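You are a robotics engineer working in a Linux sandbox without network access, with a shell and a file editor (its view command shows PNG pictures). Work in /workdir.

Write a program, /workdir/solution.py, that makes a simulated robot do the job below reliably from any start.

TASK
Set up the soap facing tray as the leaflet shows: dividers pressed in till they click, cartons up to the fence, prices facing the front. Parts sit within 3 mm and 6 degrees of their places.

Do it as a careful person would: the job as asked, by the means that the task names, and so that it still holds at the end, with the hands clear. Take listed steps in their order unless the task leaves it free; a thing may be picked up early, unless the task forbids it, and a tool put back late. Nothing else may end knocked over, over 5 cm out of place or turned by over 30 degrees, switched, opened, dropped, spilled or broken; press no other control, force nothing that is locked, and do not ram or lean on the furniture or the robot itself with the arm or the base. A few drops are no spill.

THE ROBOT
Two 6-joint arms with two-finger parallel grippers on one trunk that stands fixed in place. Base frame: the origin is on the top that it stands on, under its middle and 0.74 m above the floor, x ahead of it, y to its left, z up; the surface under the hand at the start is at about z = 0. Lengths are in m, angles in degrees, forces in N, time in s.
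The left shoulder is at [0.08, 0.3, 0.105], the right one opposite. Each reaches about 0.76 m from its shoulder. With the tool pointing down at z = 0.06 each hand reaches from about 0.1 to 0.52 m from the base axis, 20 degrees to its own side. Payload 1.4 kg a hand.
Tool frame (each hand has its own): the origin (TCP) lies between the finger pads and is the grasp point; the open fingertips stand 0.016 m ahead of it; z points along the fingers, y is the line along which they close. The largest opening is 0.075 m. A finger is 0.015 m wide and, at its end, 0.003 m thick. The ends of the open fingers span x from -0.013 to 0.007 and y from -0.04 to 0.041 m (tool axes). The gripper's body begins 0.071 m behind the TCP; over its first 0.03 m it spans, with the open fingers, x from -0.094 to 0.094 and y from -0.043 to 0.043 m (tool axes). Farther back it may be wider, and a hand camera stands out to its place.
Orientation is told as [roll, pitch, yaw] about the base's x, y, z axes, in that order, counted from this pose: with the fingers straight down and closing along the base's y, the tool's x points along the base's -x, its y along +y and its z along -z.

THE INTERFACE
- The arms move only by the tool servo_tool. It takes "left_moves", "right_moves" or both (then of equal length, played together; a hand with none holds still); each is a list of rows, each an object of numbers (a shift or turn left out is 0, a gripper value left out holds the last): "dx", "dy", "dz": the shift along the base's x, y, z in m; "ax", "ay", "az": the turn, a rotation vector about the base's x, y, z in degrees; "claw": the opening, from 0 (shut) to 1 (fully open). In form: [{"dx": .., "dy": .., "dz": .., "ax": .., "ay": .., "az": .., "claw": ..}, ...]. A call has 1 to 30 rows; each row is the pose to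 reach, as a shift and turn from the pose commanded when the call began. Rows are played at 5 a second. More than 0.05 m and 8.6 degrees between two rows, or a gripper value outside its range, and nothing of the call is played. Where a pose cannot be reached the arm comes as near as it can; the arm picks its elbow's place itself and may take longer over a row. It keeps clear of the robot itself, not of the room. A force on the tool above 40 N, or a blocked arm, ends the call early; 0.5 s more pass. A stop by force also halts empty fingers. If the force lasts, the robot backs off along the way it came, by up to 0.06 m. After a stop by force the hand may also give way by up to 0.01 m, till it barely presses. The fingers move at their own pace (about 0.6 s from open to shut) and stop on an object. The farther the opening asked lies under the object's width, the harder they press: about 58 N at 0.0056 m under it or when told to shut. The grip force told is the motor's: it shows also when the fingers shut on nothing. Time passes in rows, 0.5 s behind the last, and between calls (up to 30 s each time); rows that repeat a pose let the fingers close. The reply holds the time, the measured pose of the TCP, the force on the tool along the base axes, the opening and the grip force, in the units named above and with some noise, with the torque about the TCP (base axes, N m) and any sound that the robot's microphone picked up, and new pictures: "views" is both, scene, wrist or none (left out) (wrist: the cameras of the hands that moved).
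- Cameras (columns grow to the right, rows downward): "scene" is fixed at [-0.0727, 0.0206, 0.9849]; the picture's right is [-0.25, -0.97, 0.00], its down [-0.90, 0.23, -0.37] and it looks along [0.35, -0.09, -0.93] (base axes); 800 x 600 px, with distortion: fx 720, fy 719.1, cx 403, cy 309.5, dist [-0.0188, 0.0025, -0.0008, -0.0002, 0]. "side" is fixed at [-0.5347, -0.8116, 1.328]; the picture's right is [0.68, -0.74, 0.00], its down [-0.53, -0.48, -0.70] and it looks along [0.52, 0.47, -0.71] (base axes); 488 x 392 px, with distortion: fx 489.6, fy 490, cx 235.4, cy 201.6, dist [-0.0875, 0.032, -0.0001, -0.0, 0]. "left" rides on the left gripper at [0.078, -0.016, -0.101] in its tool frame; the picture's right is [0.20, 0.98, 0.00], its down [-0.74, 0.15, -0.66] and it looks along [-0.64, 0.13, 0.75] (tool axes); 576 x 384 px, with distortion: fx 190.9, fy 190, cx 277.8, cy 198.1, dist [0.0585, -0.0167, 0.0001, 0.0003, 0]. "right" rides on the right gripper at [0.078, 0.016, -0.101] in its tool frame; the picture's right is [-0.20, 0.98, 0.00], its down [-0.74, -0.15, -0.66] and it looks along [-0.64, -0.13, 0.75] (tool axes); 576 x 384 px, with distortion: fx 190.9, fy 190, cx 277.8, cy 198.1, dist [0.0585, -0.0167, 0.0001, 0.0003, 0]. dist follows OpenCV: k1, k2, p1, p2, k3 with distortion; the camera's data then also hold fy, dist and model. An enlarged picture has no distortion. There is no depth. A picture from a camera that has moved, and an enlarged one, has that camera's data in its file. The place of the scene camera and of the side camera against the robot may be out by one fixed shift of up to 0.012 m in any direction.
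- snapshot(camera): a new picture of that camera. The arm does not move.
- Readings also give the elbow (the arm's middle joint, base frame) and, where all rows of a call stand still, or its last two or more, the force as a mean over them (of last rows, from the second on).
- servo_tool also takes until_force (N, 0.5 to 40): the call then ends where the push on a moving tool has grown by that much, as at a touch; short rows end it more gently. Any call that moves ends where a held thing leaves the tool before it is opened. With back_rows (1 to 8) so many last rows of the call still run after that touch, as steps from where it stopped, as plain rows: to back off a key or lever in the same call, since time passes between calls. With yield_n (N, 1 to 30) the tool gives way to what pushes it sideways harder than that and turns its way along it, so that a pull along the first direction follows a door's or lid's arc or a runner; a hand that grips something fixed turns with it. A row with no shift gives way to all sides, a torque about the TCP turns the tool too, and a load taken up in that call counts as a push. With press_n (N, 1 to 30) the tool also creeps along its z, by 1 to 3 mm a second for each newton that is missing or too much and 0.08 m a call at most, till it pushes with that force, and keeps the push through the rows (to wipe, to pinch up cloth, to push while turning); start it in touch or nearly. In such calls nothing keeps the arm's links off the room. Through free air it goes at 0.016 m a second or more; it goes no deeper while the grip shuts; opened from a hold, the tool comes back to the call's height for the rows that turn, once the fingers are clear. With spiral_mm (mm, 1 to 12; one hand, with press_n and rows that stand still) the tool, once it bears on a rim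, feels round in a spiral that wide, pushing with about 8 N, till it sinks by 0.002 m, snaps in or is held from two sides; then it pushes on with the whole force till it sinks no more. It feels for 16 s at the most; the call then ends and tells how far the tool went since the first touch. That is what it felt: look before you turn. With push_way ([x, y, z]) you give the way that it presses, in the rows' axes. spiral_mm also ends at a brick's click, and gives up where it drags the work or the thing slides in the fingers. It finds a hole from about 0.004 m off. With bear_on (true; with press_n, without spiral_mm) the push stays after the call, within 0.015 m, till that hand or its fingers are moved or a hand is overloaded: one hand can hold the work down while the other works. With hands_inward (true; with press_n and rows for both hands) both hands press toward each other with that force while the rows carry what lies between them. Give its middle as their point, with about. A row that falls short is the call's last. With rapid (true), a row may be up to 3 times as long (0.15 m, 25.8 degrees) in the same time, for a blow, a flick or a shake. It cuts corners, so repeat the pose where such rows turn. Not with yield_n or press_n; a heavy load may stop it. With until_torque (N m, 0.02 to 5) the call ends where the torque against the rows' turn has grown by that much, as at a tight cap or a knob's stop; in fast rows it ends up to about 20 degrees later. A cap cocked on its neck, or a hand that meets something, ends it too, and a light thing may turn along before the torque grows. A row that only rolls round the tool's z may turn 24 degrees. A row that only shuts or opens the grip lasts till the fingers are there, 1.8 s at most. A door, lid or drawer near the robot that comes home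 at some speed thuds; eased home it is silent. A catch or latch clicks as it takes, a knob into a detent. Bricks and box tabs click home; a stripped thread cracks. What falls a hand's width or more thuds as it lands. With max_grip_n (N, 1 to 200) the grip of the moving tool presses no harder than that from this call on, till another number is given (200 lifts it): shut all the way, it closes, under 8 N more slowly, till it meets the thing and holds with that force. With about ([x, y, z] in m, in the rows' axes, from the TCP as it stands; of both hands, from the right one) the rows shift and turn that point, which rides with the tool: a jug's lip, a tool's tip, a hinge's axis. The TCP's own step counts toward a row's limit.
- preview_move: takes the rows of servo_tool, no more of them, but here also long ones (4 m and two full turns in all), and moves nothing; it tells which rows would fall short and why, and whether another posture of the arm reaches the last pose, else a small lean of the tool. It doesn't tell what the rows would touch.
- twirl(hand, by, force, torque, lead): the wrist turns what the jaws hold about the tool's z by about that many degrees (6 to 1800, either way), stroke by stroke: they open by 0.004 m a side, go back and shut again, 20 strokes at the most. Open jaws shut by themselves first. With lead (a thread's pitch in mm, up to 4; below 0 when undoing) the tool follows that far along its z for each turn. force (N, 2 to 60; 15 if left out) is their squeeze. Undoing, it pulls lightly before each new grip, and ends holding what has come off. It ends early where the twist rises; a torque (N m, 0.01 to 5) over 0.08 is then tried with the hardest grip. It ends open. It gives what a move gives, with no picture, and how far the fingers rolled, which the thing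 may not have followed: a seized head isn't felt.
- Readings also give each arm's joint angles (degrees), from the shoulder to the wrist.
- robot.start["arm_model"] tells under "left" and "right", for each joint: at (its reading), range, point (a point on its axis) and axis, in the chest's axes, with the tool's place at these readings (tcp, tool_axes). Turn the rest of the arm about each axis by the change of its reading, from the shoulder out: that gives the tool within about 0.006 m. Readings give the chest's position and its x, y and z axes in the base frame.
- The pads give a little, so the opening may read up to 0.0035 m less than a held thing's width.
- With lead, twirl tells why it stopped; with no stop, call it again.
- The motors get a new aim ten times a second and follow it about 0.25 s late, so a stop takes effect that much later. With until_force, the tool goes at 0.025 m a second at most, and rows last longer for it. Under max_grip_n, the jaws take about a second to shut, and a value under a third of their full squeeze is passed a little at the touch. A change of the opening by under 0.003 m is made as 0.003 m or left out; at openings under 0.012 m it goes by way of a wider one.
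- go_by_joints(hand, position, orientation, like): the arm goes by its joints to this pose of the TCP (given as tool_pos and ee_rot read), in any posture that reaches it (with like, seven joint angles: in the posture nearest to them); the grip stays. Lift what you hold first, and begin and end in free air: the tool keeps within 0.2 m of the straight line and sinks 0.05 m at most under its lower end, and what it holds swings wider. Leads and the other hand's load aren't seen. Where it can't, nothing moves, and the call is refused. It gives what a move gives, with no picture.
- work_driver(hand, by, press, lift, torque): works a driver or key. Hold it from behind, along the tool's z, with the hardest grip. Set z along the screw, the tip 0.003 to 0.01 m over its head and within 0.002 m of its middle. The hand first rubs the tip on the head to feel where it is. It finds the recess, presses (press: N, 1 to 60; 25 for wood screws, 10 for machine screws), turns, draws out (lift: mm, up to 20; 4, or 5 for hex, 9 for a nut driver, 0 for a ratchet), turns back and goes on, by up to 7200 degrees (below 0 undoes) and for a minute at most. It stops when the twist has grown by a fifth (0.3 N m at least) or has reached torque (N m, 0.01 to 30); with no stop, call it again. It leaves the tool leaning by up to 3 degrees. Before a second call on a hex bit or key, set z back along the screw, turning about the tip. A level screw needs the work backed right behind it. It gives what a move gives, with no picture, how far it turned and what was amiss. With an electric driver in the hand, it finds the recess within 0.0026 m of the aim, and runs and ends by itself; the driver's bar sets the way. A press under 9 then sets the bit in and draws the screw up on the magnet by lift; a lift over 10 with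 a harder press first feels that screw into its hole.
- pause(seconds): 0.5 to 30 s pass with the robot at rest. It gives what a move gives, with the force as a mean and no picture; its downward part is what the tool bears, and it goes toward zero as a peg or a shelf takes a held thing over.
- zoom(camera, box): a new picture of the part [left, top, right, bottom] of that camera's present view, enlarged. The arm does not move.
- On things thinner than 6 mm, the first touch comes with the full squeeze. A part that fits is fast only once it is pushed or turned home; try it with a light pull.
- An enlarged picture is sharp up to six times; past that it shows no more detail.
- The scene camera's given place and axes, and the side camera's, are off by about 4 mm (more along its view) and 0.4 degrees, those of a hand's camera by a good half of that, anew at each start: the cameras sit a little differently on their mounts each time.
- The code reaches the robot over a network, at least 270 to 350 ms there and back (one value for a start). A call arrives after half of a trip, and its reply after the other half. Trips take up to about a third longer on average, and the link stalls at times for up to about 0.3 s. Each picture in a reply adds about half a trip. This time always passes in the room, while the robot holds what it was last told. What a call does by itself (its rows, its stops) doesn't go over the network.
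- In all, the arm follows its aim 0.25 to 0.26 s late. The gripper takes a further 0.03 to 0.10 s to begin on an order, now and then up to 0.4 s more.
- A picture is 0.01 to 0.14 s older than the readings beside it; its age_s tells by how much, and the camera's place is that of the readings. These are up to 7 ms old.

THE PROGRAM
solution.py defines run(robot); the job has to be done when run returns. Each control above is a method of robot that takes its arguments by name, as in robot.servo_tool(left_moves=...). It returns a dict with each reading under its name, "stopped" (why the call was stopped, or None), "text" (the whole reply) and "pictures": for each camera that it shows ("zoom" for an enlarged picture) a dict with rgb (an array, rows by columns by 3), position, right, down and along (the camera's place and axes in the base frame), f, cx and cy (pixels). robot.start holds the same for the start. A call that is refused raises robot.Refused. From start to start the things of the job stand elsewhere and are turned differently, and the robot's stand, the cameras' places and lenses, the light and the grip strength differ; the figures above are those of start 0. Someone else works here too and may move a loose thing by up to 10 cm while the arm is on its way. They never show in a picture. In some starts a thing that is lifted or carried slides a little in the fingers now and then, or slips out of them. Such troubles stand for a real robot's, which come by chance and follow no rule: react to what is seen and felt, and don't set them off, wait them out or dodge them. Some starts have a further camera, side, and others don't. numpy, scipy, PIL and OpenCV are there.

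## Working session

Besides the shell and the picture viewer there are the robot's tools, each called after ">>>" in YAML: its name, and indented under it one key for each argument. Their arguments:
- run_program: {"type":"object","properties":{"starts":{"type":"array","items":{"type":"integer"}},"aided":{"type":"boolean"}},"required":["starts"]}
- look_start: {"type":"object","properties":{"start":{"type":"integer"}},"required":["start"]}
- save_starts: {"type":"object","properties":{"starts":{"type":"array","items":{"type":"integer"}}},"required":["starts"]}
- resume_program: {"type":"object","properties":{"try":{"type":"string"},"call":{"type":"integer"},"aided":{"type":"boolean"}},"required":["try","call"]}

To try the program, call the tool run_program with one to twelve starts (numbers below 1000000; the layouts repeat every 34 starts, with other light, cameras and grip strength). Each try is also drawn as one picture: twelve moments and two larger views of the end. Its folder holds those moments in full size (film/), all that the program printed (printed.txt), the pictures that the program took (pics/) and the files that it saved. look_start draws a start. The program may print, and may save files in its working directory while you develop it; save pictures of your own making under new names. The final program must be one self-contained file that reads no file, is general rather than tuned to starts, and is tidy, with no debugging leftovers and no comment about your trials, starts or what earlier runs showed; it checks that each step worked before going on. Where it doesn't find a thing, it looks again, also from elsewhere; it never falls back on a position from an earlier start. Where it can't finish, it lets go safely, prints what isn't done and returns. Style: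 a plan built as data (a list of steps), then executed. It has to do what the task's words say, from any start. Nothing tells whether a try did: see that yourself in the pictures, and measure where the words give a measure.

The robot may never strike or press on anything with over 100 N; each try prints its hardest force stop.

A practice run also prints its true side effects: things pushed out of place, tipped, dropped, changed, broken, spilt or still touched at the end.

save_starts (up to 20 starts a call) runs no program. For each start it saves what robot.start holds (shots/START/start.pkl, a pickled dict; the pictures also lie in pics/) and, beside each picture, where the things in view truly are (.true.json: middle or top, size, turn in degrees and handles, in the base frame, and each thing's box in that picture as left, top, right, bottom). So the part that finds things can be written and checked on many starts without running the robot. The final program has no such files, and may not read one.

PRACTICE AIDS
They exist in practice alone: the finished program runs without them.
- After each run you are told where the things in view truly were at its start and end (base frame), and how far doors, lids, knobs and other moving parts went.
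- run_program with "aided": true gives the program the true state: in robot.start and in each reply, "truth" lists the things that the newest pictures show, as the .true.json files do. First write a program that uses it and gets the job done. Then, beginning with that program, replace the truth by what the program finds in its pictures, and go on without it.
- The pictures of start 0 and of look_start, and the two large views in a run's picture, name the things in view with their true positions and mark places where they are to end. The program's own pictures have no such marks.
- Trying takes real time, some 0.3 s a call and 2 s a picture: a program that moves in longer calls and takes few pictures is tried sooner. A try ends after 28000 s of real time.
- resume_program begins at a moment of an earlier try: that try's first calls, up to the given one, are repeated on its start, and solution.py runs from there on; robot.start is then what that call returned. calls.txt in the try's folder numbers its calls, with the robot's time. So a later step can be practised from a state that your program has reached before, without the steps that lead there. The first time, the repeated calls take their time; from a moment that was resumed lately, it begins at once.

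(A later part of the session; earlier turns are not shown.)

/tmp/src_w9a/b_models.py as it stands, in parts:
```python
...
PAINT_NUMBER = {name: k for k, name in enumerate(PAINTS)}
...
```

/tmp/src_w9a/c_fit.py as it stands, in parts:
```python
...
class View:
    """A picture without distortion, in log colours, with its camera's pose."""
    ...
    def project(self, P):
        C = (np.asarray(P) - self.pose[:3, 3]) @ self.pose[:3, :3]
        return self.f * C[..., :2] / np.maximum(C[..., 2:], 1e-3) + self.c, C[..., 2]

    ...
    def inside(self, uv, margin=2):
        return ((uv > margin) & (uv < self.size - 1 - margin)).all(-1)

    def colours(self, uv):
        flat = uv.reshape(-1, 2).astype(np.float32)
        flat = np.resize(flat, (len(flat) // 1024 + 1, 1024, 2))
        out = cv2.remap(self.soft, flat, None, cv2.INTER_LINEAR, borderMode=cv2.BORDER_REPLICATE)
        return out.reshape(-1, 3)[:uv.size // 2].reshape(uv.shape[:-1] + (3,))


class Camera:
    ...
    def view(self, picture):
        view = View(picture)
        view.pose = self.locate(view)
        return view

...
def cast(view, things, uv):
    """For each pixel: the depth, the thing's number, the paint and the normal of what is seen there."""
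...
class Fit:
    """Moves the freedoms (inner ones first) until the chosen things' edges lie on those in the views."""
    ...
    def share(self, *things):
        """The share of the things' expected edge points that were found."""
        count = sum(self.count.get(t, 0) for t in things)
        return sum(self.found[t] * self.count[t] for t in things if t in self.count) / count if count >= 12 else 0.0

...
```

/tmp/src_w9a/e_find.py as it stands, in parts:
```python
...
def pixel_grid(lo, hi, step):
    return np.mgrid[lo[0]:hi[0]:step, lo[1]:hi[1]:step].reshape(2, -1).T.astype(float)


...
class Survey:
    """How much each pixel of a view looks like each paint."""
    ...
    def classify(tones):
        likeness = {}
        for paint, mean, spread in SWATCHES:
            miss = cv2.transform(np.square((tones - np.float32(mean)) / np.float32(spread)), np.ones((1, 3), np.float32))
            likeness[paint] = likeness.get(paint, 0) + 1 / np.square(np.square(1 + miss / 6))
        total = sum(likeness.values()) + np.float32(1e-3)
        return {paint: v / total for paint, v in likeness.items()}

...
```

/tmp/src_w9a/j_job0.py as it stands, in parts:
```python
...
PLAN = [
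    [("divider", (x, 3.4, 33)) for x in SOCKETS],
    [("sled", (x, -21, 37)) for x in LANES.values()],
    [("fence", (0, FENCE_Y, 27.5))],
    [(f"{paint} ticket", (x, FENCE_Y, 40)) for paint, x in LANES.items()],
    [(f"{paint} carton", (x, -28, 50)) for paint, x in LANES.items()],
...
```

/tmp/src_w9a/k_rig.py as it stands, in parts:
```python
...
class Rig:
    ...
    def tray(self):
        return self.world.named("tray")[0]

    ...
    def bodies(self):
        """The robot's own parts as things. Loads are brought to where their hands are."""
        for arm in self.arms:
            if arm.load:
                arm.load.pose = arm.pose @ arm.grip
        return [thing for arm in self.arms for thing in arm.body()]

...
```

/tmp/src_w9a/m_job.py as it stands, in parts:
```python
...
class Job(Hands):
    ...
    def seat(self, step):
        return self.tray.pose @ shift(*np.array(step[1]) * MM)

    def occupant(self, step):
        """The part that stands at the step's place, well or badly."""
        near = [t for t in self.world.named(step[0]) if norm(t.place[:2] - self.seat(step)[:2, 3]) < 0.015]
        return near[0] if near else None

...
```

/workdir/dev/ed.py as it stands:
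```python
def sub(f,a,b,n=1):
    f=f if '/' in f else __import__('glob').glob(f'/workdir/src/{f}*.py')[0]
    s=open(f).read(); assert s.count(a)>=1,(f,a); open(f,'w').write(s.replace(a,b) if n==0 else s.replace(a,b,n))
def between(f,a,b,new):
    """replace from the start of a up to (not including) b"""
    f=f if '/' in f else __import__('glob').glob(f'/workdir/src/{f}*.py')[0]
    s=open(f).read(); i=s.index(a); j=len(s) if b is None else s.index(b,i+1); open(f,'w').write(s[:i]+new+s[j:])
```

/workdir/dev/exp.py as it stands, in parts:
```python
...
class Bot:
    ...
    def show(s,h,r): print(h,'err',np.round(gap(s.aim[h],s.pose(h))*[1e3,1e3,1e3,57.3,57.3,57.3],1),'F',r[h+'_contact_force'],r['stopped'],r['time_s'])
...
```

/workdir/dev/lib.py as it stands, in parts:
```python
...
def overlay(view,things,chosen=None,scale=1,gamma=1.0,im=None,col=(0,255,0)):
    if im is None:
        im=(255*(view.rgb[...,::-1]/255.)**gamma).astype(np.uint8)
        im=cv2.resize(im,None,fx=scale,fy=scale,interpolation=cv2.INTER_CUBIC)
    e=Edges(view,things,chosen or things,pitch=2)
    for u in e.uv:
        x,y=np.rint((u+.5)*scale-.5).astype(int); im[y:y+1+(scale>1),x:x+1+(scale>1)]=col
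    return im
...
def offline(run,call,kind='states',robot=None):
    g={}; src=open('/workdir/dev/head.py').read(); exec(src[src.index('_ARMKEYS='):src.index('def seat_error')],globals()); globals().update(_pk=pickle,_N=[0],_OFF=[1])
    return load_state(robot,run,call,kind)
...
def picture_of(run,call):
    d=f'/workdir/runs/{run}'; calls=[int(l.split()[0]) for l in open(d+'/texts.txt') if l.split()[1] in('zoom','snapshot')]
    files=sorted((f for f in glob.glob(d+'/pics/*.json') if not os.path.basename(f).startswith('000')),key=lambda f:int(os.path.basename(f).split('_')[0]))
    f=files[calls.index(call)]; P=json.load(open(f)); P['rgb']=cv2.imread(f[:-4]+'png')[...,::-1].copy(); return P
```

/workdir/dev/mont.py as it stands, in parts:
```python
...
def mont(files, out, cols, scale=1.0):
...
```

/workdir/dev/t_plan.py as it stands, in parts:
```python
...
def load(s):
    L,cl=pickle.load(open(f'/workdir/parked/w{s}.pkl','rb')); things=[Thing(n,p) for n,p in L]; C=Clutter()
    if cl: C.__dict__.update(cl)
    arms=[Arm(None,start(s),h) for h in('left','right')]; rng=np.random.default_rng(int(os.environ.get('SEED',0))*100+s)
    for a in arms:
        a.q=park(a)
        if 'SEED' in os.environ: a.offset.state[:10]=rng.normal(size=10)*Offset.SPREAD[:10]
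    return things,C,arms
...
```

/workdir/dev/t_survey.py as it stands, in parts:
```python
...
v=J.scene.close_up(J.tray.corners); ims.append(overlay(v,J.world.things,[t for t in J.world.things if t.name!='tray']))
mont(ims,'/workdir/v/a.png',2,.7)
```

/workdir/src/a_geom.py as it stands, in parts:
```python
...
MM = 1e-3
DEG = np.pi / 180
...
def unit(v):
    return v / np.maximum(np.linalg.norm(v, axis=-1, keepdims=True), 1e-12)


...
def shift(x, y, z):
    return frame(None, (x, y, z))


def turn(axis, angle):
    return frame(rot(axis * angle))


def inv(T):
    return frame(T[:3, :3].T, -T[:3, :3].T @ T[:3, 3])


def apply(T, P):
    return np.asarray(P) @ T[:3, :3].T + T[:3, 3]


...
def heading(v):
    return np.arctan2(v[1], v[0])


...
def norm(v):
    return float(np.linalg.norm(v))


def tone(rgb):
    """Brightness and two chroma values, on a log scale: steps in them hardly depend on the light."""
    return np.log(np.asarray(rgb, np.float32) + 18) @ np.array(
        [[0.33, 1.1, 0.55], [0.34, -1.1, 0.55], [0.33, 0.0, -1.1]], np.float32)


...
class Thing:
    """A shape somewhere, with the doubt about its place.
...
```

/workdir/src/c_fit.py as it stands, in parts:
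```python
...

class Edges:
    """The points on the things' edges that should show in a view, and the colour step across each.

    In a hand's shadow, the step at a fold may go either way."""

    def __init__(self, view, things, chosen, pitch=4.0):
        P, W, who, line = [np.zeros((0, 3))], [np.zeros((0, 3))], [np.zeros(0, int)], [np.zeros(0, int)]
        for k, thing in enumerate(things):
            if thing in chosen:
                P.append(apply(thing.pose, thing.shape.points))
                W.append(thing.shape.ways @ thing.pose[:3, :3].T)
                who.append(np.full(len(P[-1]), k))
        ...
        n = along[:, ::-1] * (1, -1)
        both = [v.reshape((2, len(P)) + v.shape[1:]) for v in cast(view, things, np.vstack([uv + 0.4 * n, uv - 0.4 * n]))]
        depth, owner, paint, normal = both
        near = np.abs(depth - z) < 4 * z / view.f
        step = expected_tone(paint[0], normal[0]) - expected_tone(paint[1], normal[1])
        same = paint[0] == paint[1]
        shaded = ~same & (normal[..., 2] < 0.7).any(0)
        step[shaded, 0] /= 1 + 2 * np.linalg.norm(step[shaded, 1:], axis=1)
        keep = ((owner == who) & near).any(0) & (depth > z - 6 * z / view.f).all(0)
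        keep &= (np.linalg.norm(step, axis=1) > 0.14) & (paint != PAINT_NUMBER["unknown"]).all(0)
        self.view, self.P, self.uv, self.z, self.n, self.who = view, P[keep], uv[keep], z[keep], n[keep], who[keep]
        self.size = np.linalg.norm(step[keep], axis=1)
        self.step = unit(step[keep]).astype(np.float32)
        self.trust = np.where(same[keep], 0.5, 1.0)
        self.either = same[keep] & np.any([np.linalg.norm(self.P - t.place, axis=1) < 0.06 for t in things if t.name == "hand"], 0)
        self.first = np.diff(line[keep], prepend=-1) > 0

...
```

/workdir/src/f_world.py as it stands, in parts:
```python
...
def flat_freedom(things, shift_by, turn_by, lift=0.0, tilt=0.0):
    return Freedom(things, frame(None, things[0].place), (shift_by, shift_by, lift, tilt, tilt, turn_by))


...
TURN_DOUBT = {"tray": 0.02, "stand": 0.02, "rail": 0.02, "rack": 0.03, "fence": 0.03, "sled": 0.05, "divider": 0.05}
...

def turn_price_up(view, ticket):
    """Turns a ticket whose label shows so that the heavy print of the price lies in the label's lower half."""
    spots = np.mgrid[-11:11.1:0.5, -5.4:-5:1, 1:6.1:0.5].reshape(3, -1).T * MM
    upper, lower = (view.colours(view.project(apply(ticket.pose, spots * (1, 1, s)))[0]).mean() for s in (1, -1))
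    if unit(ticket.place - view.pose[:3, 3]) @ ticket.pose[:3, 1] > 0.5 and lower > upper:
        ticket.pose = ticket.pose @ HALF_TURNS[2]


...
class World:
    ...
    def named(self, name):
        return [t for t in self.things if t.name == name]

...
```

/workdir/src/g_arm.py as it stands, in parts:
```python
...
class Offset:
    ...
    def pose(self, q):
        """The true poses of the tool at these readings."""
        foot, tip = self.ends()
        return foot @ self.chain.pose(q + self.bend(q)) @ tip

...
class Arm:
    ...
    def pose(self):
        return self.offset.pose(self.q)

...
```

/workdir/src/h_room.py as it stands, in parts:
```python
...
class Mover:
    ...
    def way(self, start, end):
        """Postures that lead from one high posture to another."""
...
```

View /workdir/runs/021_start2/film.png

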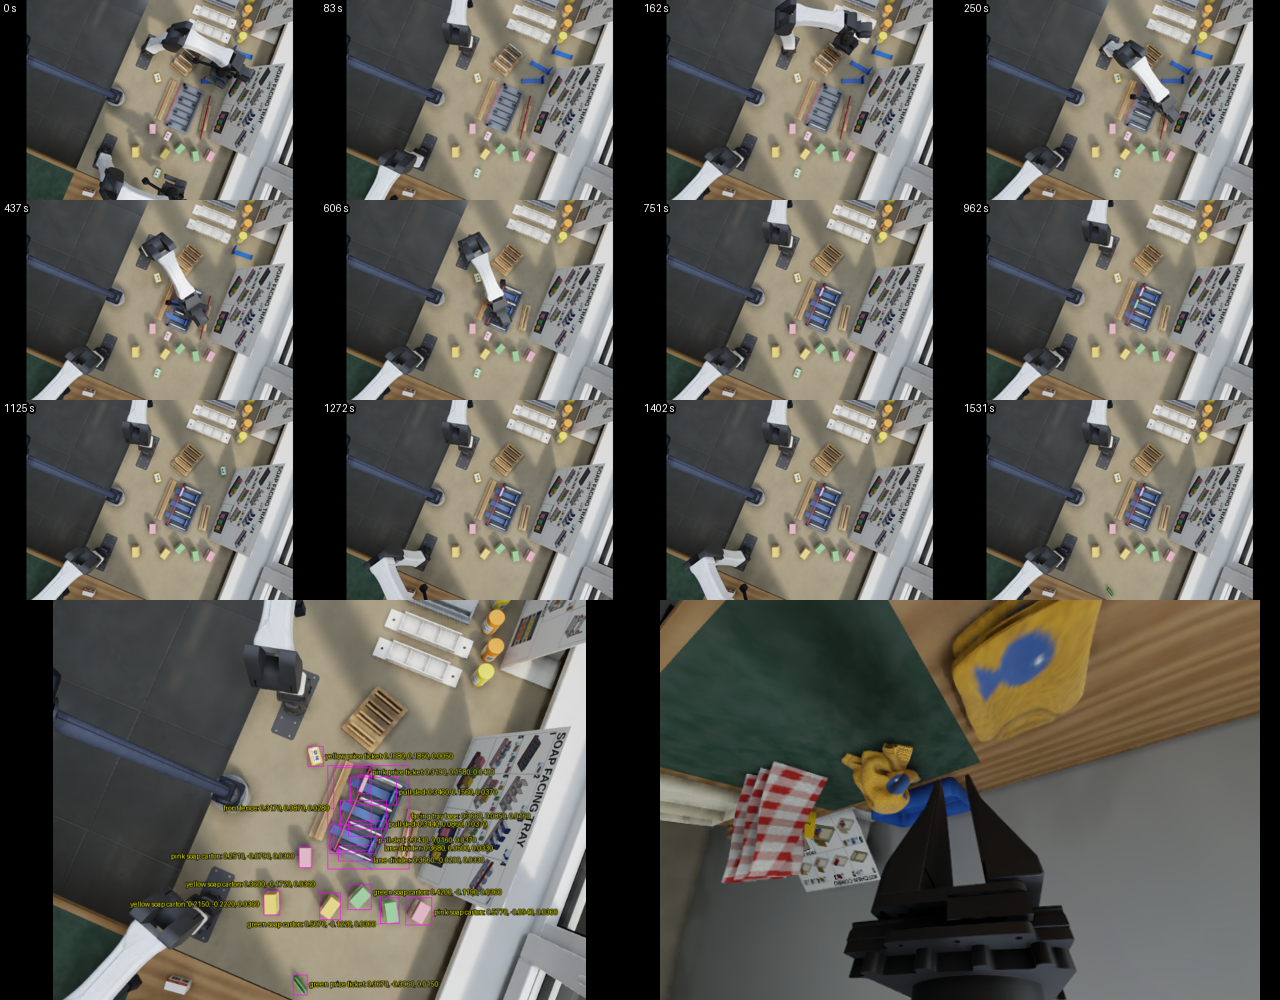

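```bash
cd /workdir/dev && export OMP_NUM_THREADS=1 && cat > t_crop.py <<'EOF'
# t_crop.py run state call name : scene zoom with the part drawn at its nominal seat
from fake import *
ims=[]
for arg in sys.argv[1:]:
    run,state,call,name=arg.split(); name=name.replace('_',' ')
    J=offline(run,int(state),robot=Replay); v=View(picture_of(run,int(call))); v.pose=J.eye.pose
    step=[s for st in PLAN for s in st if s[0]==name][0]; p=Thing(name,J.seat(step)); things=[t for t in J.world.things if t.name!=name]+[p]
    k=4; uv=v.project(p.place)[0]; x,y=(uv*k).astype(int); cut=lambda im: cv2.copyMakeBorder(im,400,400,400,400,0)[y+100:y+700,x+100:x+700]
    ims+=[cut(cv2.resize(v.rgb[...,::-1],None,fx=k,fy=k,interpolation=cv2.INTER_CUBIC)),cut(overlay(v,things,[p]+J.world.named('fence'),k))]
    print(np.round(J.eye.pose[:3,3],2),np.round(apply(inv(J.tray.pose),J.eye.pose[:3,3]),2))
mont(ims,'/workdir/v/a.png',4 if len(ims)>4 else 2,.8 if len(ims)>4 else 1)
EOF
python t_crop.py '021_start2 356 395 pink_ticket' '021_start2 454 499 green_ticket' '021_start1 699 730 yellow_ticket' '021_start1 536 591 yellow_ticket'; sed -n 1,53p ../src/b_models.py; sed -n 61,72p ../src/b_models.py
```

```text
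[ 0.28 -0.    1.11] [ 0.09 -0.09  1.11]
[ 0.28 -0.    1.11] [ 0.09 -0.09  1.11]
[0.34 0.   1.09] [-0.04 -0.04  1.09]
[0.34 0.   1.09] [-0.04 -0.04  1.09]

# ---------------------------------------------------------------- the kit (mm)

# Each paint's tone against the table's: on a level face, and on an upright one.
PAINTS = {
    "table": ((0, 0, 0), (0, 0, 0)), "unknown": ((0, 0, 0), (0, 0, 0)), "finger": ((-1.3, -0.05, -0.2), (-1.3, -0.05, -0.2)),
    "plate": ((-0.01, -0.11, -0.26), (-0.6, -0.07, -0.17)), "black": ((-0.32, -0.1, -0.25), (-1.35, -0.09, -0.25)),
    "wood": ((-0.02, 0.1, 0.13), (-0.75, 0.22, 0.43)), "red": ((-0.06, 0.54, 0.15), (-1.0, 0.86, 0.5)),
    "blue": ((-0.12, -0.45, -0.79), (-0.77, -0.43, -0.91)), "white": ((0.41, -0.04, -0.15), (-0.05, 0.0, -0.04)),
    "pink": ((0.31, 0.13, -0.13), (-0.23, 0.31, 0.03)), "green": ((0.18, -0.27, -0.06), (-0.35, -0.26, 0.16)),
    "sheet": ((0, -0.06, -0.2), (0, -0.06, -0.2)),
    "yellow": ((0.25, 0.01, 0.22), (-0.32, 0.12, 0.76)), "label": ((0.41, -0.05, -0.16), (0.0, 0.0, -0.04))}
PAINT_NUMBER = {name: k for k, name in enumerate(PAINTS)}
PAINT_TONE = np.array(list(PAINTS.values()))

LANES = {"pink": -70, "green": 0, "yellow": 70}
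SOCKETS = (-105, -35, 35, 105)
FENCE_Y = -49.4
SIDES = (-1, 1)


def rounded(half, z0, z1, r):
    """The outline of a plate with round upper corners."""
    arc = np.linspace(0, np.pi / 2, 5)
    return [(s * (half - r + r * np.cos(t)), z1 - r + r * np.sin(t)) for s in SIDES for t in arc] + [(-half, z0), (half, z0)]


def cheek(middle, side, top):
    """The section of one wall of a slot, with its lead-in."""
    return [(middle + side * a, z) for a, z in ((2.4, 10), (2.4, top - 2.4), (3.85, top), (6.4, top), (6.4, 10))]


def tray_shape():
    solids = [box(-124.6, 124.6, -61.7, 67.1, 0, 10, "plate"), box(-122.9, 122.9, -67.2, -61.7, 1, 9.6, "red"),
              box(-111.85, 111.85, 51.05, 60.3, 10, 24.1, "black")]
    solids += [box(x + s * 13.75, x + s * 20.65, -43.4, 51.05, 10, 14.05, "black") for x in LANES.values() for s in SIDES]
    for x in SOCKETS:
        solids += [prism(cheek(x, s, 24.1), 1, *span, "black") for s in SIDES for span in ((32.75, 51.05), (-43.9, -27.4))]
        solids.append(box(x - 6.4, x + 6.4, -46.4, -44.2, 10, 22.05, "black"))
    for s in SIDES:
        solids += [prism(cheek(FENCE_Y, t, 31.9), 0, s * 112.45, s * 120.55, "black") for t in SIDES]
        end_wall = [(s * x, z) for x, z in ((120.55, 10), (120.55, 29.4), (122, 31.9), (124.6, 31.9), (124.6, 10))]
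        solids.append(prism(end_wall, 1, FENCE_Y - 6.4, FENCE_Y + 6.4, "black"))
        solids.append(box(s * 112.45, s * 120.55, FENCE_Y - 2.4, FENCE_Y + 2.4, 10, 15, "black"))
    return Shape(solids)


def ticket_shape(paint):
    legs = [prism([(s * y, z) for y, z in ((2.4, 0), (5.2, 0), (5.2, -15.25), (3.9, -15.25), (2.4, -12.5))], 0, -24, 24, paint)
            for s in SIDES]
    return Shape([box(-24, 24, -5.2, 5.2, 0, 15.25, paint), box(-20, 20, -5.4, -5.2, -9.5, 9.5, "label")] + legs)




def leaflet_shape():
    """The leaning sheet on its foot, with the coloured blocks of its lowest drawings."""
    def patch(x0, x1, h0, h1, paint, proud):
        return prism([(h * 0.44 + d, h * 0.9) for h in (h0, h1) for d in (-proud, 2)], 0, x0, x1, paint)

    solids = [prism([(0, 0), (130, 266), (210, 0)], 0, -218, 218, "unknown"), patch(47, 166, 56, 73, "black", 0.5)]
    for k, paint in enumerate(("red", "green", "yellow")):
        solids.append(patch(62 + 33 * k, 84 + 33 * k, 22, 52, paint, 0.5))
        solids.append(patch(-142 + 30 * k, -120 + 30 * k, 50 - 8 * k, 72 - 8 * k, paint, 0.5))
    return Shape(solids)
```

View /workdir/v/a.png

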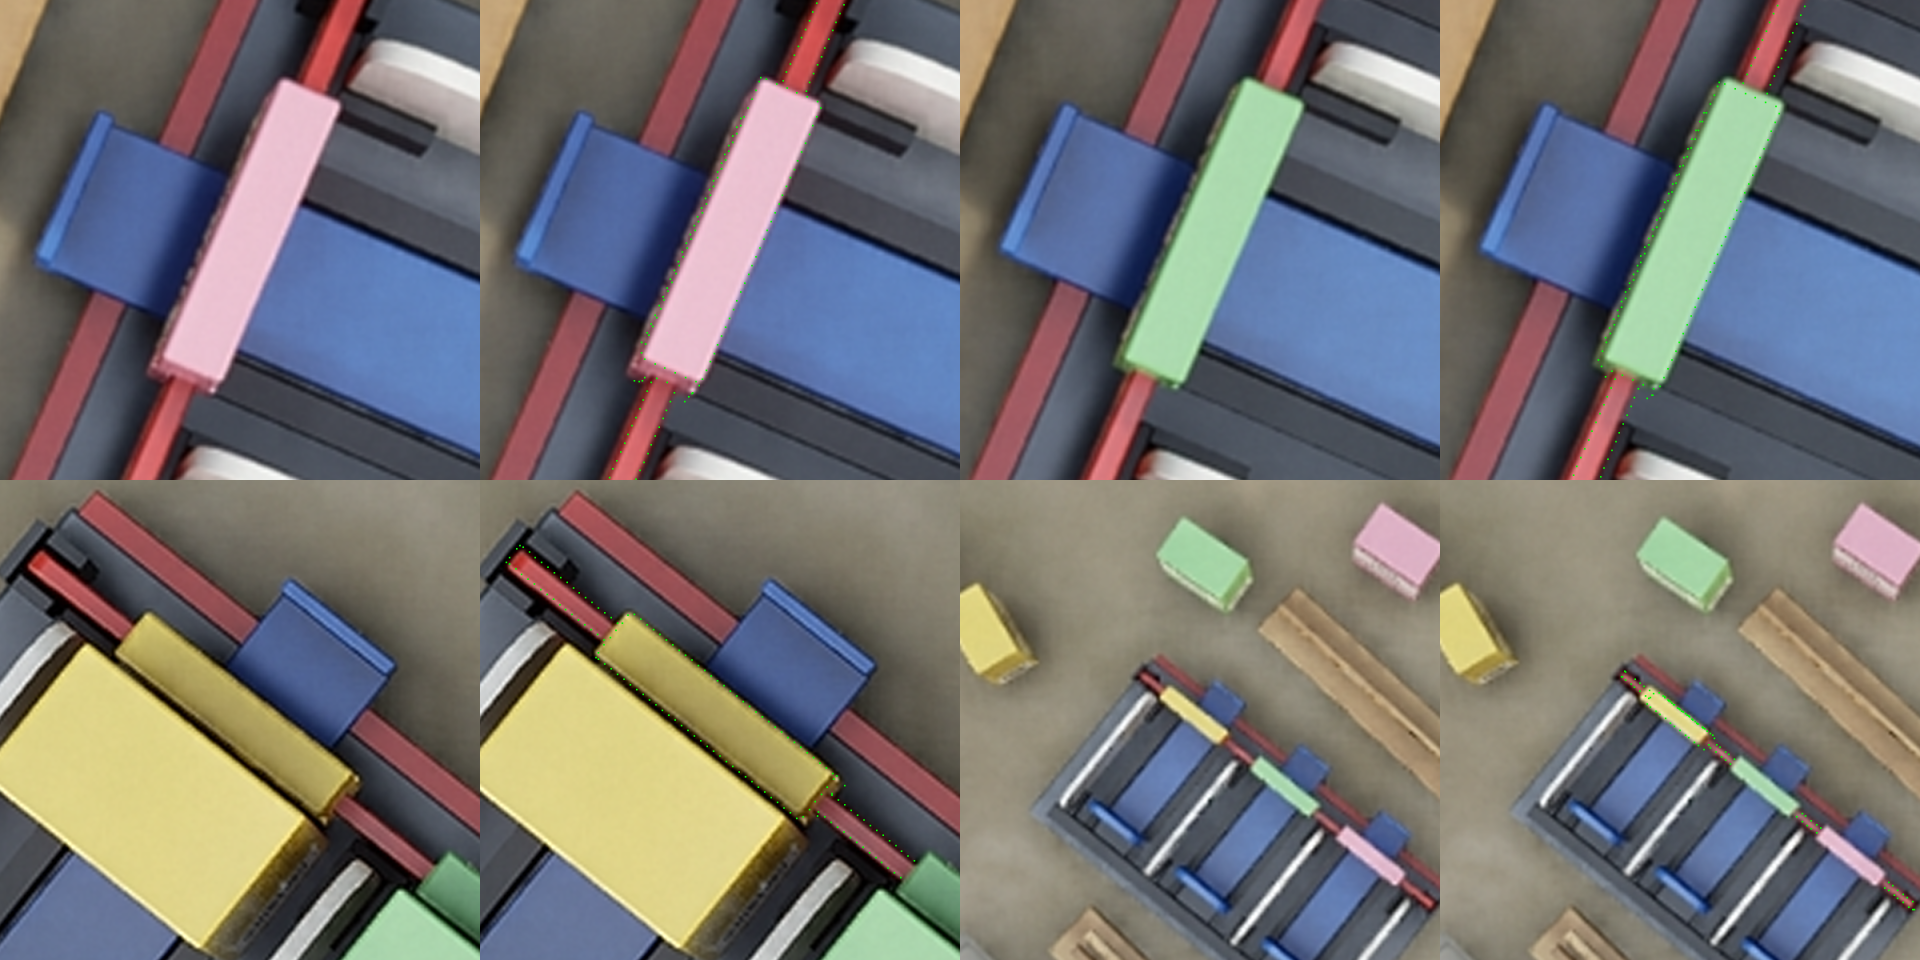

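```bash
cd /workdir && sed -n 1,135p src/e_find.py; cat dev/t_seated.py
```

```text
# ---------------------------------------------------------------- finding things by their colours

# Tones relative to the table's: paint, mean, spread.
SWATCHES = [
    ("table", (0, 0, 0), (0.15, 0.025, 0.045)), ("table", (-0.55, 0.02, 0.04), (0.3, 0.035, 0.07)),
    ("plate", (-0.1, -0.11, -0.26), (0.25, 0.04, 0.06)), ("plate", (-1.1, -0.1, -0.26), (0.5, 0.05, 0.08)),
    ("wood", (-0.05, 0.11, 0.16), (0.22, 0.035, 0.07)), ("wood", (-0.9, 0.23, 0.42), (0.35, 0.06, 0.13)),
    ("red", (-0.1, 0.42, 0.08), (0.25, 0.12, 0.1)), ("red", (-1.0, 0.8, 0.5), (0.35, 0.25, 0.2)),
    ("blue", (-0.3, -0.47, -0.85), (0.3, 0.12, 0.2)), ("blue", (-1.0, -0.42, -1.0), (0.35, 0.12, 0.22)),
    ("white", (0.36, -0.04, -0.13), (0.12, 0.03, 0.06)),
    ("pink", (0.29, 0.14, -0.13), (0.14, 0.05, 0.05)), ("pink", (-0.3, 0.25, 0.0), (0.3, 0.08, 0.08)),
    ("green", (0.12, -0.3, -0.05), (0.18, 0.08, 0.06)), ("green", (-0.45, -0.25, 0.1), (0.3, 0.1, 0.1)),
    ("yellow", (0.3, -0.01, 0.12), (0.1, 0.025, 0.06)),
    ("yellow", (0.2, 0.02, 0.36), (0.15, 0.03, 0.14)), ("yellow", (-0.35, 0.08, 0.58), (0.3, 0.05, 0.2))]
CONFUSED = {"white": ("label",), "red": ("pink",), "pink": ("red", "label"), "yellow": ("wood", "label"), "green": ("label",)}
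WORK_AREA = np.array([[0.03, -0.66], [0.72, 0.66]])


def pixel_grid(lo, hi, step):
    return np.mgrid[lo[0]:hi[0]:step, lo[1]:hi[1]:step].reshape(2, -1).T.astype(float)


def outline(view, thing, grow=0):
    """A mask of the pixels that the thing covers."""
    mask = np.zeros(view.size[::-1], np.uint8)
    for solid in thing.shape.solids:
        uv, ahead = view.project(apply(thing.pose, solid.corners))
        if ahead.min() > 0.01:
            cv2.fillConvexPoly(mask, cv2.convexHull(np.rint(uv * 16).astype(np.int32)), 1, cv2.LINE_8, 4)
    return cv2.dilate(mask, np.ones((2 * grow + 1,) * 2, np.uint8)) > 0


def telling(paint, normal):
    """Where the colour tells something: white in shade looks like the table."""
    return (paint != PAINT_NUMBER["unknown"]) & (~np.isin(paint, (PAINT_NUMBER["white"], PAINT_NUMBER["label"])) | (normal[:, 2] > 0.7))


class Survey:
    """How much each pixel of a view looks like each paint."""

    def __init__(self, view, known):
        self.view = view
        ground = view.at_height(pixel_grid((0, 0), view.size, 1), 0.02)[:, :2].reshape(*view.size, 2).swapaxes(0, 1)
        self.open = ((ground > WORK_AREA[0]) & (ground < WORK_AREA[1])).all(2) & view.rgb.any(2)
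        self.area, self.hidden = self.open.copy(), ~view.rgb.any(2)
        for thing in known:
            self.claim(thing)
        tones = tone(view.soft)
        middle = tones[self.open & (ground[..., 0] < 0.55) & (np.abs(ground[..., 1]) < 0.35 + abs(view.pose[1, 3]))][::7]
        for _ in range(2):
            middle = middle[np.abs(middle - np.median(middle, 0))[:, 1:].max(1) < 0.08]
        tones -= np.median(middle, 0)
        coarse = cv2.resize(tones, None, fx=0.125, fy=0.125, interpolation=cv2.INTER_NEAREST)
        bare = self.classify(coarse)["table"][..., None] ** 2
        blur = 0.045 * view.f / view.pose[2, 3] / 8
        light = cv2.GaussianBlur(coarse * bare, (0, 0), blur) / (cv2.GaussianBlur(bare, (0, 0), blur)[..., None] + 0.05)
        self.maps = self.classify(tones - cv2.resize(light * np.float32((0.5, 1, 1)), tuple(view.size)))
        m = self.maps
        m.update(black=m["plate"], label=m["white"] + m["plate"], pink=m["pink"] + 0.7 * m["red"],
                 red=m["red"] + 0.6 * m["pink"], wood=m["wood"] + 0.6 * m["red"] + 0.2 * m["yellow"])
        bare = cv2.erode((self.open & (m["table"] > 0.7)).astype(np.uint8), np.ones((9, 9), np.uint8))
        count, patches, sizes, _ = cv2.connectedComponentsWithStats(bare)
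        if count > 1:
            wide = np.isin(patches, 1 + np.flatnonzero(sizes[1:, 4] > 0.008 * sizes[1:, 4].max()))
            top = cv2.fillConvexPoly(np.zeros_like(bare), cv2.convexHull(cv2.findNonZero(wide.astype(np.uint8))), 1)
            self.area &= cv2.dilate(top, np.ones((15, 15), np.uint8)) > 0
            self.open &= self.area

    @staticmethod
    def classify(tones):
        likeness = {}
        for paint, mean, spread in SWATCHES:
            miss = cv2.transform(np.square((tones - np.float32(mean)) / np.float32(spread)), np.ones((1, 3), np.float32))
            likeness[paint] = likeness.get(paint, 0) + 1 / np.square(np.square(1 + miss / 6))
        total = sum(likeness.values()) + np.float32(1e-3)
        return {paint: v / total for paint, v in likeness.items()}

    def claim(self, thing):
        """Takes the pixels of a known thing out of the search."""
        mask = outline(self.view, thing, 1)
        self.open &= ~mask
        self.hidden |= mask

    def evidence(self, blur):
        """For each paint's number, its map with the claimed pixels taken out."""
        stack = np.zeros((len(PAINTS),) + self.open.shape, np.float32)
        for paint, seen in self.maps.items():
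            stack[PAINT_NUMBER[paint]] = cv2.GaussianBlur(np.where(self.open, seen, np.float32(0.25) * self.hidden), (0, 0), blur)
        return stack

    def seeds(self, paint, area, most):
        """The middles of the patches of a paint that could be a thing with that area seen from above."""
        size = np.sqrt(area) * self.view.f / self.view.pose[2, 3]
        seen = self.maps[paint] * self.open
        dense = cv2.GaussianBlur(seen, (0, 0), 0.35 * size) - 0.8 * cv2.blur(seen, (int(2.5 * size),) * 2)
        rows, columns = np.nonzero((dense == cv2.dilate(dense, np.ones((int(0.8 * size) | 1,) * 2))) & (dense > 0.03))
        return np.c_[columns, rows][np.argsort(-dense[rows, columns])[:most]].astype(float)

    def contrast(self, shape, pose, paint, stack, shifts):
        """For each shift in pixels: how much more of its paints there is on the shape than round it. And its area."""
        view = self.view
        corners = cv2.convexHull(view.project(apply(pose, shape.corners))[0].astype(np.float32))[:, 0]
        rim = 0.007 * view.f / view.pose[2, 3]
        step = max(1.0, np.sqrt((cv2.contourArea(corners) + rim * cv2.arcLength(corners, True)) / 450))
        uv = pixel_grid(corners.min(0) - rim, corners.max(0) + rim, step)
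        uv += (np.arange(len(uv))[:, None] * (0.618, 0.382) % 1 - 0.5) * step
        outward = unit(np.roll(corners, -1, 0) - corners)[:, ::-1] * (1, -1)
        uv = uv[(uv @ outward.T - (corners * outward).sum(1)).max(1) < rim]
        _, owner, paints, normal = cast(view, [Thing("", pose, shape)], uv)
        inside, ring = (owner == 0) & telling(paints, normal), owner < 0
        if inside.sum() < 5:
            return np.zeros(len(shifts)), 0.0
        weight = inside * np.maximum(np.bincount(paints, inside)[paints], 1) ** -0.3
        weight = weight / weight.sum() - 0.7 * ring / max(ring.sum(), 1)
        paints[ring] = PAINT_NUMBER[paint]
        u, v = (np.clip(np.rint(uv[:, k]).astype(int) + shifts[:, k, None], 0, view.size[k] - 1) for k in (0, 1))
        return stack[paints, v, u] @ weight, (owner == 0).sum() * step ** 2

    def match(self, shape, paint, rests, seed, stack, turns, stray=None):
        """The pose near a pixel in which the shape stands out best, and its contrast there."""
        view = self.view

        def best_of(seed, reach, poses):
            shifts = pixel_grid((-reach,) * 2, (reach + 0.1,) * 2, max(1.0, reach / 9)).round().astype(int)
            results = []
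            for pose in poses:
                middle = apply(pose, shape.middle)
                values, area = self.contrast(shape, moved(pose, view.at_height(seed, middle[2]) - middle), paint, stack, shifts)
                spot = seed + shifts[values.argmax()]
                results.append((values.max() * area ** 0.25, values.max(), spot, moved(pose, view.at_height(spot, middle[2]) - middle)))
            return max(results, key=lambda r: r[0])

        reach = (stray or 0.3 * norm(shape.hi - shape.lo)) * view.f / view.pose[2, 3]
        _, value, spot, pose = best_of(seed, reach, [turn(Z, yaw) @ rest for rest in rests for yaw in turns])
import re,sys,glob,numpy as np,collections
np.set_printoptions(precision=1,suppress=True,linewidth=200)
for pat in sys.argv[1:]:
  for d in sorted(glob.glob(f'/workdir/runs/{pat}*')):
    S=collections.defaultdict(list)
    for l in open(d+'/trace.txt'):
        m=re.search(r'seated (.*?) ([\d.]+) \[.*true \[(.*?)\] tilt (\d+) est-true \[(.*?)\]',l)
        if m:
            t,e=(np.array(m[k].split(),float) for k in(3,5)); S[m[1].split()[-1]].append(np.r_[e,float(m[2]),t])
    for k,v in S.items():
        v=np.array(v); print(d[-10:],k,len(v),'err mean',v[:,:2].mean(0),'min',v[:,:2].min(0),'max',v[:,:2].max(0),'share',np.round(np.percentile(v[:,3],[0,10,50]),2)*100)
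```

```bash
cd /workdir && cat > /tmp/p.py <<'EOF'
import sys; sys.path.insert(0,'/workdir/dev')
from ed import *
sub('c_','''    In a hand's shadow, the step at a fold may go either way."""''','''    The lines on a face that is seen edge-on run together. In a hand's shadow, the step at a fold may go either way."""''')
sub('c_','''        keep = ((owner == who) & near).any(0) & (depth > z - 6 * z / view.f).all(0)
''','''        facing = (normal * unit(view.pose[:3, 3] - P)).sum(2) > GRAZE
        keep = ((owner == who) & near & facing).any(0) & (depth > z - 6 * z / view.f).all(0)
''')
sub('c_','class Edges:','GRAZE = 0.13\n\n\nclass Edges:')
sub('e_','''        tones -= np.median(middle, 0)
''','''        self.table = np.median(middle, 0)
        tones -= self.table
''')
sub('e_','''        m = self.maps
        m.update(black=m["plate"], label=m["white"] + m["plate"], pink=m["pink"] + 0.7 * m["red"],
                 red=m["red"] + 0.6 * m["pink"], wood=m["wood"] + 0.6 * m["red"] + 0.2 * m["yellow"])
        bare = cv2.erode((self.open & (m["table"] > 0.7))''','''        bare = cv2.erode((self.open & (self.maps["table"] > 0.7))''')
sub('e_','''        return {paint: v / total for paint, v in likeness.items()}
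''','''        m = {paint: v / total for paint, v in likeness.items()}
        return dict(m, black=m["plate"], label=m["white"] + m["plate"], pink=m["pink"] + 0.7 * m["red"],
                    red=m["red"] + 0.6 * m["pink"], wood=m["wood"] + 0.6 * m["red"] + 0.2 * m["yellow"])
''')
sub('f_','def turn_price_up','''def paint_share(view, table, around, thing):
    """The share of the thing's upper faces that shows in its paint, of what should show. `table` is the table's tone."""
    paint, uv = thing.shape.solids[0].paint, view.project(thing.corners)[0]
    uv = pixel_grid(uv.min(0), uv.max(0), 2)
    _, owner, paints, normal = cast(view, [thing] + around, uv)
    uv = uv[(owner == 0) & (paints == PAINT_NUMBER[paint]) & (normal[:, 2] > 0.7) & view.inside(uv)]
    return (Survey.classify(tone(view.colours(uv))[None] - table)[paint] > 0.4).mean() if len(uv) > 20 else 0.0


def turn_price_up''')
EOF
python /tmp/p.py; cat > dev/t_cover.py <<'EOF'
from fake import *
import collections
R=collections.defaultdict(list)
for run in sys.argv[2:]:
    L={int(l.split()[0]):l for l in open(f'/workdir/runs/{run}/texts.txt')}
    for st in sorted(int(os.path.basename(f)[:-4]) for f in glob.glob(f'/workdir/runs/{run}/states/[0-9]*.pkl'))[3:]:
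        snap=max(k for k in L if k<=st and "snapshot {'camera': 'scene'" in L[k][:45])
        if 'zoom' not in L.get(snap+1,'')[:12]: continue
        J=offline(run,st,robot=Replay); v0=View(picture_of(run,snap)); v=View(picture_of(run,snap+1)); v.pose=v0.pose=J.eye.pose
        if not J.world.named('tray') or not v.inside(v.project(J.tray.corners)[0],-15).all(): continue
        B=J.bodies(); table=Survey(v0,B+J.world.things).table
        tf=[f for f in (f'/workdir/runs/{run}/cases/{k}.truth' for k in(snap+1,snap)) if os.path.exists(f)]
        TT=pickle.load(open(tf[0],'rb')) if tf else []
        TT=TT.get('things',TT) if isinstance(TT,dict) else TT
        tr=[t for t in TT if 'base' in t['name']]
        if not tr: continue
        P=shift(*tr[0]['centre'][:2],0)@turn(Z,heading(J.tray.pose[:3,0]))
        for step in [s for g in PLAN[1:] for s in g]:
            kind=step[0].split()[-1]; c=[apply(inv(P),t['centre']) for t in TT if t['name'].split()[-1]==kind]
            c=[x for x in c if norm(x-np.array(step[1])*MM)<.006]
            part=J.occupant(step); present=bool(c)
            if present and (part is None or part.astray): continue
            if not present and part is not None: continue
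            around=[t for t in J.world.things if t is not part]+B
            for GRAZE in ((-1,float(sys.argv[1])) if present else (float(sys.argv[1]),)):
                p=Thing(step[0],J.seat(step))
                fit=Fit([v],around+[p],[p],[flat_freedom([p],0.003,TURN_DOUBT.get(kind,.1))],8)
                loc=inv(J.tray.pose)@p.pose; e=(loc[:3,3]-c[0])*1000 if present else np.zeros(3)
                R[kind,present,GRAZE].append((fit.share(p),paint_share(v,table,around,p),e[0],e[1],heading(loc[:3,0])/DEG,fit.count.get(p,0),run,st))
        for rail in J.world.named('rail')[:st%3==0]:
            if v.inside(v.project(rail.corners)[0],-15).all():
                around=[t for t in J.world.things if t is not rail]+B; fit=Fit([v],around+[rail],[rail],[flat_freedom([rail],0.003,.02)],8)
                R['rail',True,0].append((fit.share(rail),paint_share(v,table,around,rail),0,0,0,0,run,st))
pickle.dump(dict(R),open(f'/tmp/cover_{sys.argv[2]}.pkl','wb'))
EOF
cat > dev/t_cover2.py <<'EOF'
import pickle,glob,collections,numpy as np
np.set_printoptions(precision=2,suppress=True,linewidth=200)
R=collections.defaultdict(list)
for f in glob.glob('/tmp/cover_*.pkl'):
    for k,v in pickle.load(open(f,'rb')).items(): R[k]+=v
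for k in sorted(R):
    A=np.array([r[:6] for r in R[k]]); pc=[0,3,15,50] if k[1] else [50,90,97,100]
    print(k,len(A),'share',np.percentile(A[:,0],pc),'cover',np.percentile(A[:,1],pc),*(['err rms',np.sqrt((A[:,2:5]**2).mean(0)),'max',np.abs(A[:,2:5]).max(0),'n',A[:,5].min()] if k[1] else []), *([min(R[k],key=lambda r:r[1])[6:]] if k[1] and k[2]>0 else []))
EOF
cd dev; export OMP_NUM_THREADS=1; rm -f /tmp/cover_*; time (python t_cover.py 0.13 021_start1 015_start0 016_start7 018_start7 & python t_cover.py 0.13 021_start2 016_start8 018_start5 015_start8; wait); python t_cover2.py
```

```text
('carton', False, 0.13) 453 share [0.12 0.31 0.36 0.5 ] cover [0.   0.27 0.45 0.55]
('carton', True, -1) 116 share [0.55 0.57 0.67 0.78] cover [0.98 0.99 0.99 1.  ] err rms [0.65 0.53 0.61] max [1.37 1.04 1.99] n 55.0
('carton', True, 0.13) 116 share [0.55 0.57 0.67 0.78] cover [0.98 0.99 0.99 1.  ] err rms [0.65 0.53 0.61] max [1.37 1.04 1.99] n 55.0 ('021_start1', 1120)
('fence', False, 0.13) 18 share [0.28 0.36 0.37 0.38] cover [0.67 0.87 0.88 0.89]
('fence', True, -1) 77 share [0.28 0.31 0.53 0.88] cover [0.98 0.99 0.99 1.  ] err rms [0.55 0.47 0.06] max [1.85 1.16 0.15] n 75.0
('fence', True, 0.13) 77 share [0.28 0.31 0.53 0.88] cover [0.98 0.99 0.99 1.  ] err rms [0.55 0.47 0.06] max [1.85 1.16 0.15] n 75.0 ('021_start1', 1014)
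('rail', True, 0) 23 share [0.26 0.26 0.29 0.81] cover [0.44 0.45 0.45 0.76] err rms [0. 0. 0.] max [0. 0. 0.] n 0.0
('sled', False, 0.13) 19 share [0.01 0.04 0.05 0.05] cover [0. 0. 0. 0.]
('sled', True, -1) 266 share [0.33 0.37 0.58 0.72] cover [0.73 0.8  0.93 0.99] err rms [0.33 0.59 0.35] max [0.8  1.13 0.96] n 80.0
('sled', True, 0.13) 266 share [0.33 0.37 0.58 0.72] cover [0.73 0.8  0.93 0.99] err rms [0.33 0.59 0.35] max [0.8  1.13 0.96] n 80.0 ('021_start1', 972)
('ticket', False, 0.13) 125 share [0.16 0.31 0.48 0.62] cover [0.   0.08 0.49 0.62]
('ticket', True, -1) 153 share [0.51 0.52 0.6  0.79] cover [0.93 0.94 0.96 0.99] err rms [0.51 0.55 0.5 ] max [1.27 1.09 1.35] n 29.0
('ticket', True, 0.13) 153 share [0.51 0.52 0.6  0.79] cover [0.93 0.94 0.96 0.99] err rms [0.51 0.55 0.5 ] max [1.27 1.09 1.35] n 29.0 ('018_start5', 720)
real	1m13.529s
user	2m7.898s
sys	0m3.247s
```

```bash
cd /workdir && awk -F'[][]' '$2>=556 && $2<=637' runs/021_start1/trace.txt | grep -v "trim\|rail\|seated [stfpg]" | cut -c1-250 | sed 's/tra:[^h]*hand/hand/' | head -60;  awk -F'[][]' '$2>=34 && $2<=117' runs/021_start1/trace.txt | grep "=====\|route\|press\|down\|dropp\|HEARD\|RESULT" | cut -c1-180
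```

```text
[561] closed 0.0099 0.010400000000000001
[564]    slip? 0.5 0.38 [-1.3 -0.3  2.2  0.1  0.2 -0. ]
[564]    slip? 0.5 0.66 [-2.1 -0.6  3.6  0.6  0.3  0.4]
[564] SLID
[564] look r OK div:0.90/54 sle:0.82/54 div:0.83/14 sta:0.80/27 tic:0.50/85 hand [-1.   0.3 -1.2 -0.1  0.1  0.1] grip [-0.6 -0.4  0.3  0.3 -0.1 -0.1]  true [-154.7  -43.6  134. ] tilt 60 est-true [-1.4  3.5  1.3]
[568]    slip? 0.77 0.74 [ 1.3  0.  -1.8 -0.  -0.4  0.2]
[568] look r OK sle:0.89/150 div:0.67/121 tic:0.59/34 div:0.75/70 hand [ 4.4  0.1 -1.5  0.1 -0.3 -0.1] grip [ 0.7  0.2 -0.1 -0.1 -1.  -0.2]  true [ 75.6 -48.7 126. ] tilt 1 est-true [-4.7  1.4 -3.3]
[570] descent (0, 0.0223) [-1.1  0.2 -0.   0.3  2.6  0.9] [ 1.7 -0.1  1.5]
[571]    slip? 0.81 0.73 [ 2.8  0.1 -2.2 -0.2 -1.1  0.2]
[571] look r OK sle:0.82/165 div:0.61/154 div:0.66/75 tic:0.00/6 hand [ 2.6 -1.5  0.  -0.1 -0.1 -0.3] grip [-0.4  0.1 -0.2 -0.1 -0.3  0.3]  true [ 75.5 -49.7  66. ] tilt 1 est-true [-4.8  0.4 -3.2]
[576]    slip? 0.79 0.7 [ 2.7  0.2 -2.3 -0.1 -0.9  0. ]
[576] look r OK sle:0.84/168 div:0.65/159 div:0.57/75 tic:0.00/5 hand [ 1.2  0.5 -0.4  0.   0.   0.1] grip [-0.4  0.1 -0.1  0.1 -0.3  0.2]  true [ 75.6 -48.7  65. ] tilt 1 est-true [-5.4  0.8 -3.2]
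[579] dropped 0 0.41 [  0.9  -0.7   7.8 -29.3  23.1  -3.3] [1.1 0.6 0.9]
[583] down [ 0.5  0.7 -2.  -2.3  0.5  1.4] [-2.8 -1.5 -0.4]
[585] slid [-1.2  0.7 -1.9  2.4 -0.3  2.1] [-0.4  0.9 -2.1  2.9 -6.8 -3.6]
[587] RESULT yellow ticket False [-0.4 -0.   0.   0.   0.   0. ]
[592]    seated yellow ticket 0.7 [ 0.1 -5.  25.8]  true [ 74.5 -49.7  40. ] tilt 0 est-true [ 0.1 -0.   0. ]
[592] ===== ('yellow ticket', (70, -49.4, 40)) 2 1558
[592] route 0.5 yellow ticket [ 0.339 -0.115  0.04 ] [('right', [[-0.0, -1.0, -0.0], [-0.17, 0.0, -0.98], [0.0, 0.0, 0.02]])] last in place 
[595] look r OK hand [ 1.1  0.4 -0.  -0.  -0.1 -0.2] part [ 0.   0.1 -0.1  0.   0.  -1.1]  true [ 74.5 -49.7  40. ] tilt 0 est-true [ 0.   0.  -0.1]
[597] look r OK hand [ 1.   1.7 -0.6  0.1 -0.   0.3] part [ 0.1 -0.1 -0.1  0.  -0.  -0.6]  true [ 74.5 -49.7  40. ] tilt 0 est-true [ 0.1  0.2 -0.2]
[599] at grasp [ 0.1 -0.9 -0.7 -4.7  2.8 -0.6]
[600] closed 0.0094 0.010400000000000001
[606] slid [ 4.5 -0.6 -0.2  3.2  2.3 -4. ] [ 0.7 -0.8  0.   4.1 13.4 -7.2]
[608] RESULT yellow ticket False [ 0.7  0.  -0.   0.   0.   0. ]
[613]    seated yellow ticket 0.88 [ 0.2 -1.9 12.5]  true [ 72.5 -49.5  40. ] tilt 0 est-true [0.  0.2 0. ]
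[613] ===== ('yellow ticket', (70, -49.4, 40)) 3 1609
[613] route 0.5 yellow ticket [ 0.34  -0.113  0.04 ] [('right', [[-0.0, -1.0, -0.0], [-0.17, 0.0, -0.98], [0.0, 0.0, 0.02]])] last in place 
[616] look r OK hand [ 2.4 -1.1 -0.1  0.  -0.1 -0.3] part [-0.  -0.  -0.1  0.  -0.  -0.8]  true [ 72.5 -49.5  40. ] tilt 0 est-true [ 0.1  0.2 -0.1]
[618] look r OK hand [ 1.8 -0.1 -0.4  0.  -0.  -0.1] part [-0.1  0.1 -0.1  0.   0.  -0.2]  true [ 72.5 -49.5  40. ] tilt 0 est-true [ 0.   0.1 -0.2]
[623] at grasp [ 0.5  0.5  2.  -1.4 -2.7 -6.2]
[624] closed 0.0097 0.010400000000000001
[630] slid [ 2.8  0.2 -0.2 -0.8  0.4  4.1] [ 1.4  0.  -0.1 -6.8 13.9  2.7]
[632] RESULT yellow ticket False [ 1.4 -0.   0.   0.   0.   0. ]
[637]    seated yellow ticket 0.92 [-0.4  0.6 28.1]  true [ 70.5 -49.3  40. ] tilt 0 est-true [ 0.2 -0.4  0. ]
[637] ===== ('pink carton', (-70, -28, 50)) 1 1664
[637] route 0.7 pink carton [ 0.173 -0.091  0.036] [('left', [[1.0, 0.0, 0.0], [0.0, -0.34, -0.94], [0.0, 0.0, 0.03]])] last  
[34] ===== ('divider', (105, 3.4, 33)) 1 105
[34] route 2.5 divider [0.233 0.206 0.033] [('left', [[-1.0, -0.0, -0.0], [0.0, 0.17, -0.98], [0.0, -0.0, 0.01]])] [ 0.384 -0.001  0.033]  
[50] dropped 0 0.46 [-0.9 -0.2  8.7 13.7 18.1 -0.7] [-0.4 -0.4  1.7]
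[52] down [-1.  -0.   0.8  2.1  7.  -0.6] [-0.6  1.1  1.6]
[61] ===== ('divider', (105, 3.4, 33)) 2 172
[61] route 0.5 divider [ 0.383 -0.001  0.033] [('right', [[-1.0, -0.0, -0.0], [0.0, 0.17, -0.98], [0.0, -0.0, 0.01]])] last  
[84] dropped 0 0.45 [ -0.2  -0.5   3.8 -12.5  28.4   2.5] [1.6 0.2 1.3]
[85] down [ -0.2   0.6   1.  -14.4  29.9   4.1] [-2.4 -1.8  1.7]
[86] press 16 [0. 0. 0.] [-3.4 -1.5 18.2] [ 0.2  -0.84 -0.  ] [ 393.5 -140.6   47.5]
[87] press 19 [ 0.14 -0.59  0.  ] [-6.4 -3.  20. ] [ 0.2  -0.85 -0.  ] [ 394.1 -140.7   47.5]
[88] press 21 [ 0.28 -0.8   0.  ] [-4.6 -0.8 22.6] [ 0.16 -0.88 -0.  ] [ 394.3 -140.5   47.2]
[89] press 23 [ 0.39 -0.8   0.  ] [-10.  -3.  22.] [ 0.17 -1.17 -0.  ] [ 394.4 -140.2   47.1]
[90] press 25 [ 0.51 -0.8   0.  ] [-7.9 -2.5 25.5] [ 0.17 -1.08 -0.  ] [ 394.1 -139.6   45.6]
[91] press 27 [ 0.63 -0.8   0.  ] [-6.2 -2.3 27. ] [ 0.15 -1.17 -0.  ] [ 394.  -139.8   43.9]
[95] RESULT divider False [0. 0. 0. 0. 0. 0.]
[99] ===== ('divider', (105, 3.4, 33)) 3 279
[99] route 1.6 divider [ 0.393 -0.141  0.033] [('right', [[-1.0, -0.0, -0.0], [0.0, 0.5, -0.87], [0.0, 0.02, 0.01]])] last in place 
[110] HEARD  snap
[110] press 16 [0. 0. 0.] [ 3.2  2.5 13.9] [-0.16  0.23 -0.  ] [ 415.3 -141.1   45.7]
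[114] RESULT divider True [0. 0. 0. 0. 0. 0.]
[117] ===== ('divider', (35, 3.4, 33)) 1 327
[117] route 1.0 divider [0.233 0.246 0.033] [('left', [[-1.0, -0.0, -0.0], [0.0, 0.34, -0.94], [0.0, -0.0, 0.01]])] last  
```

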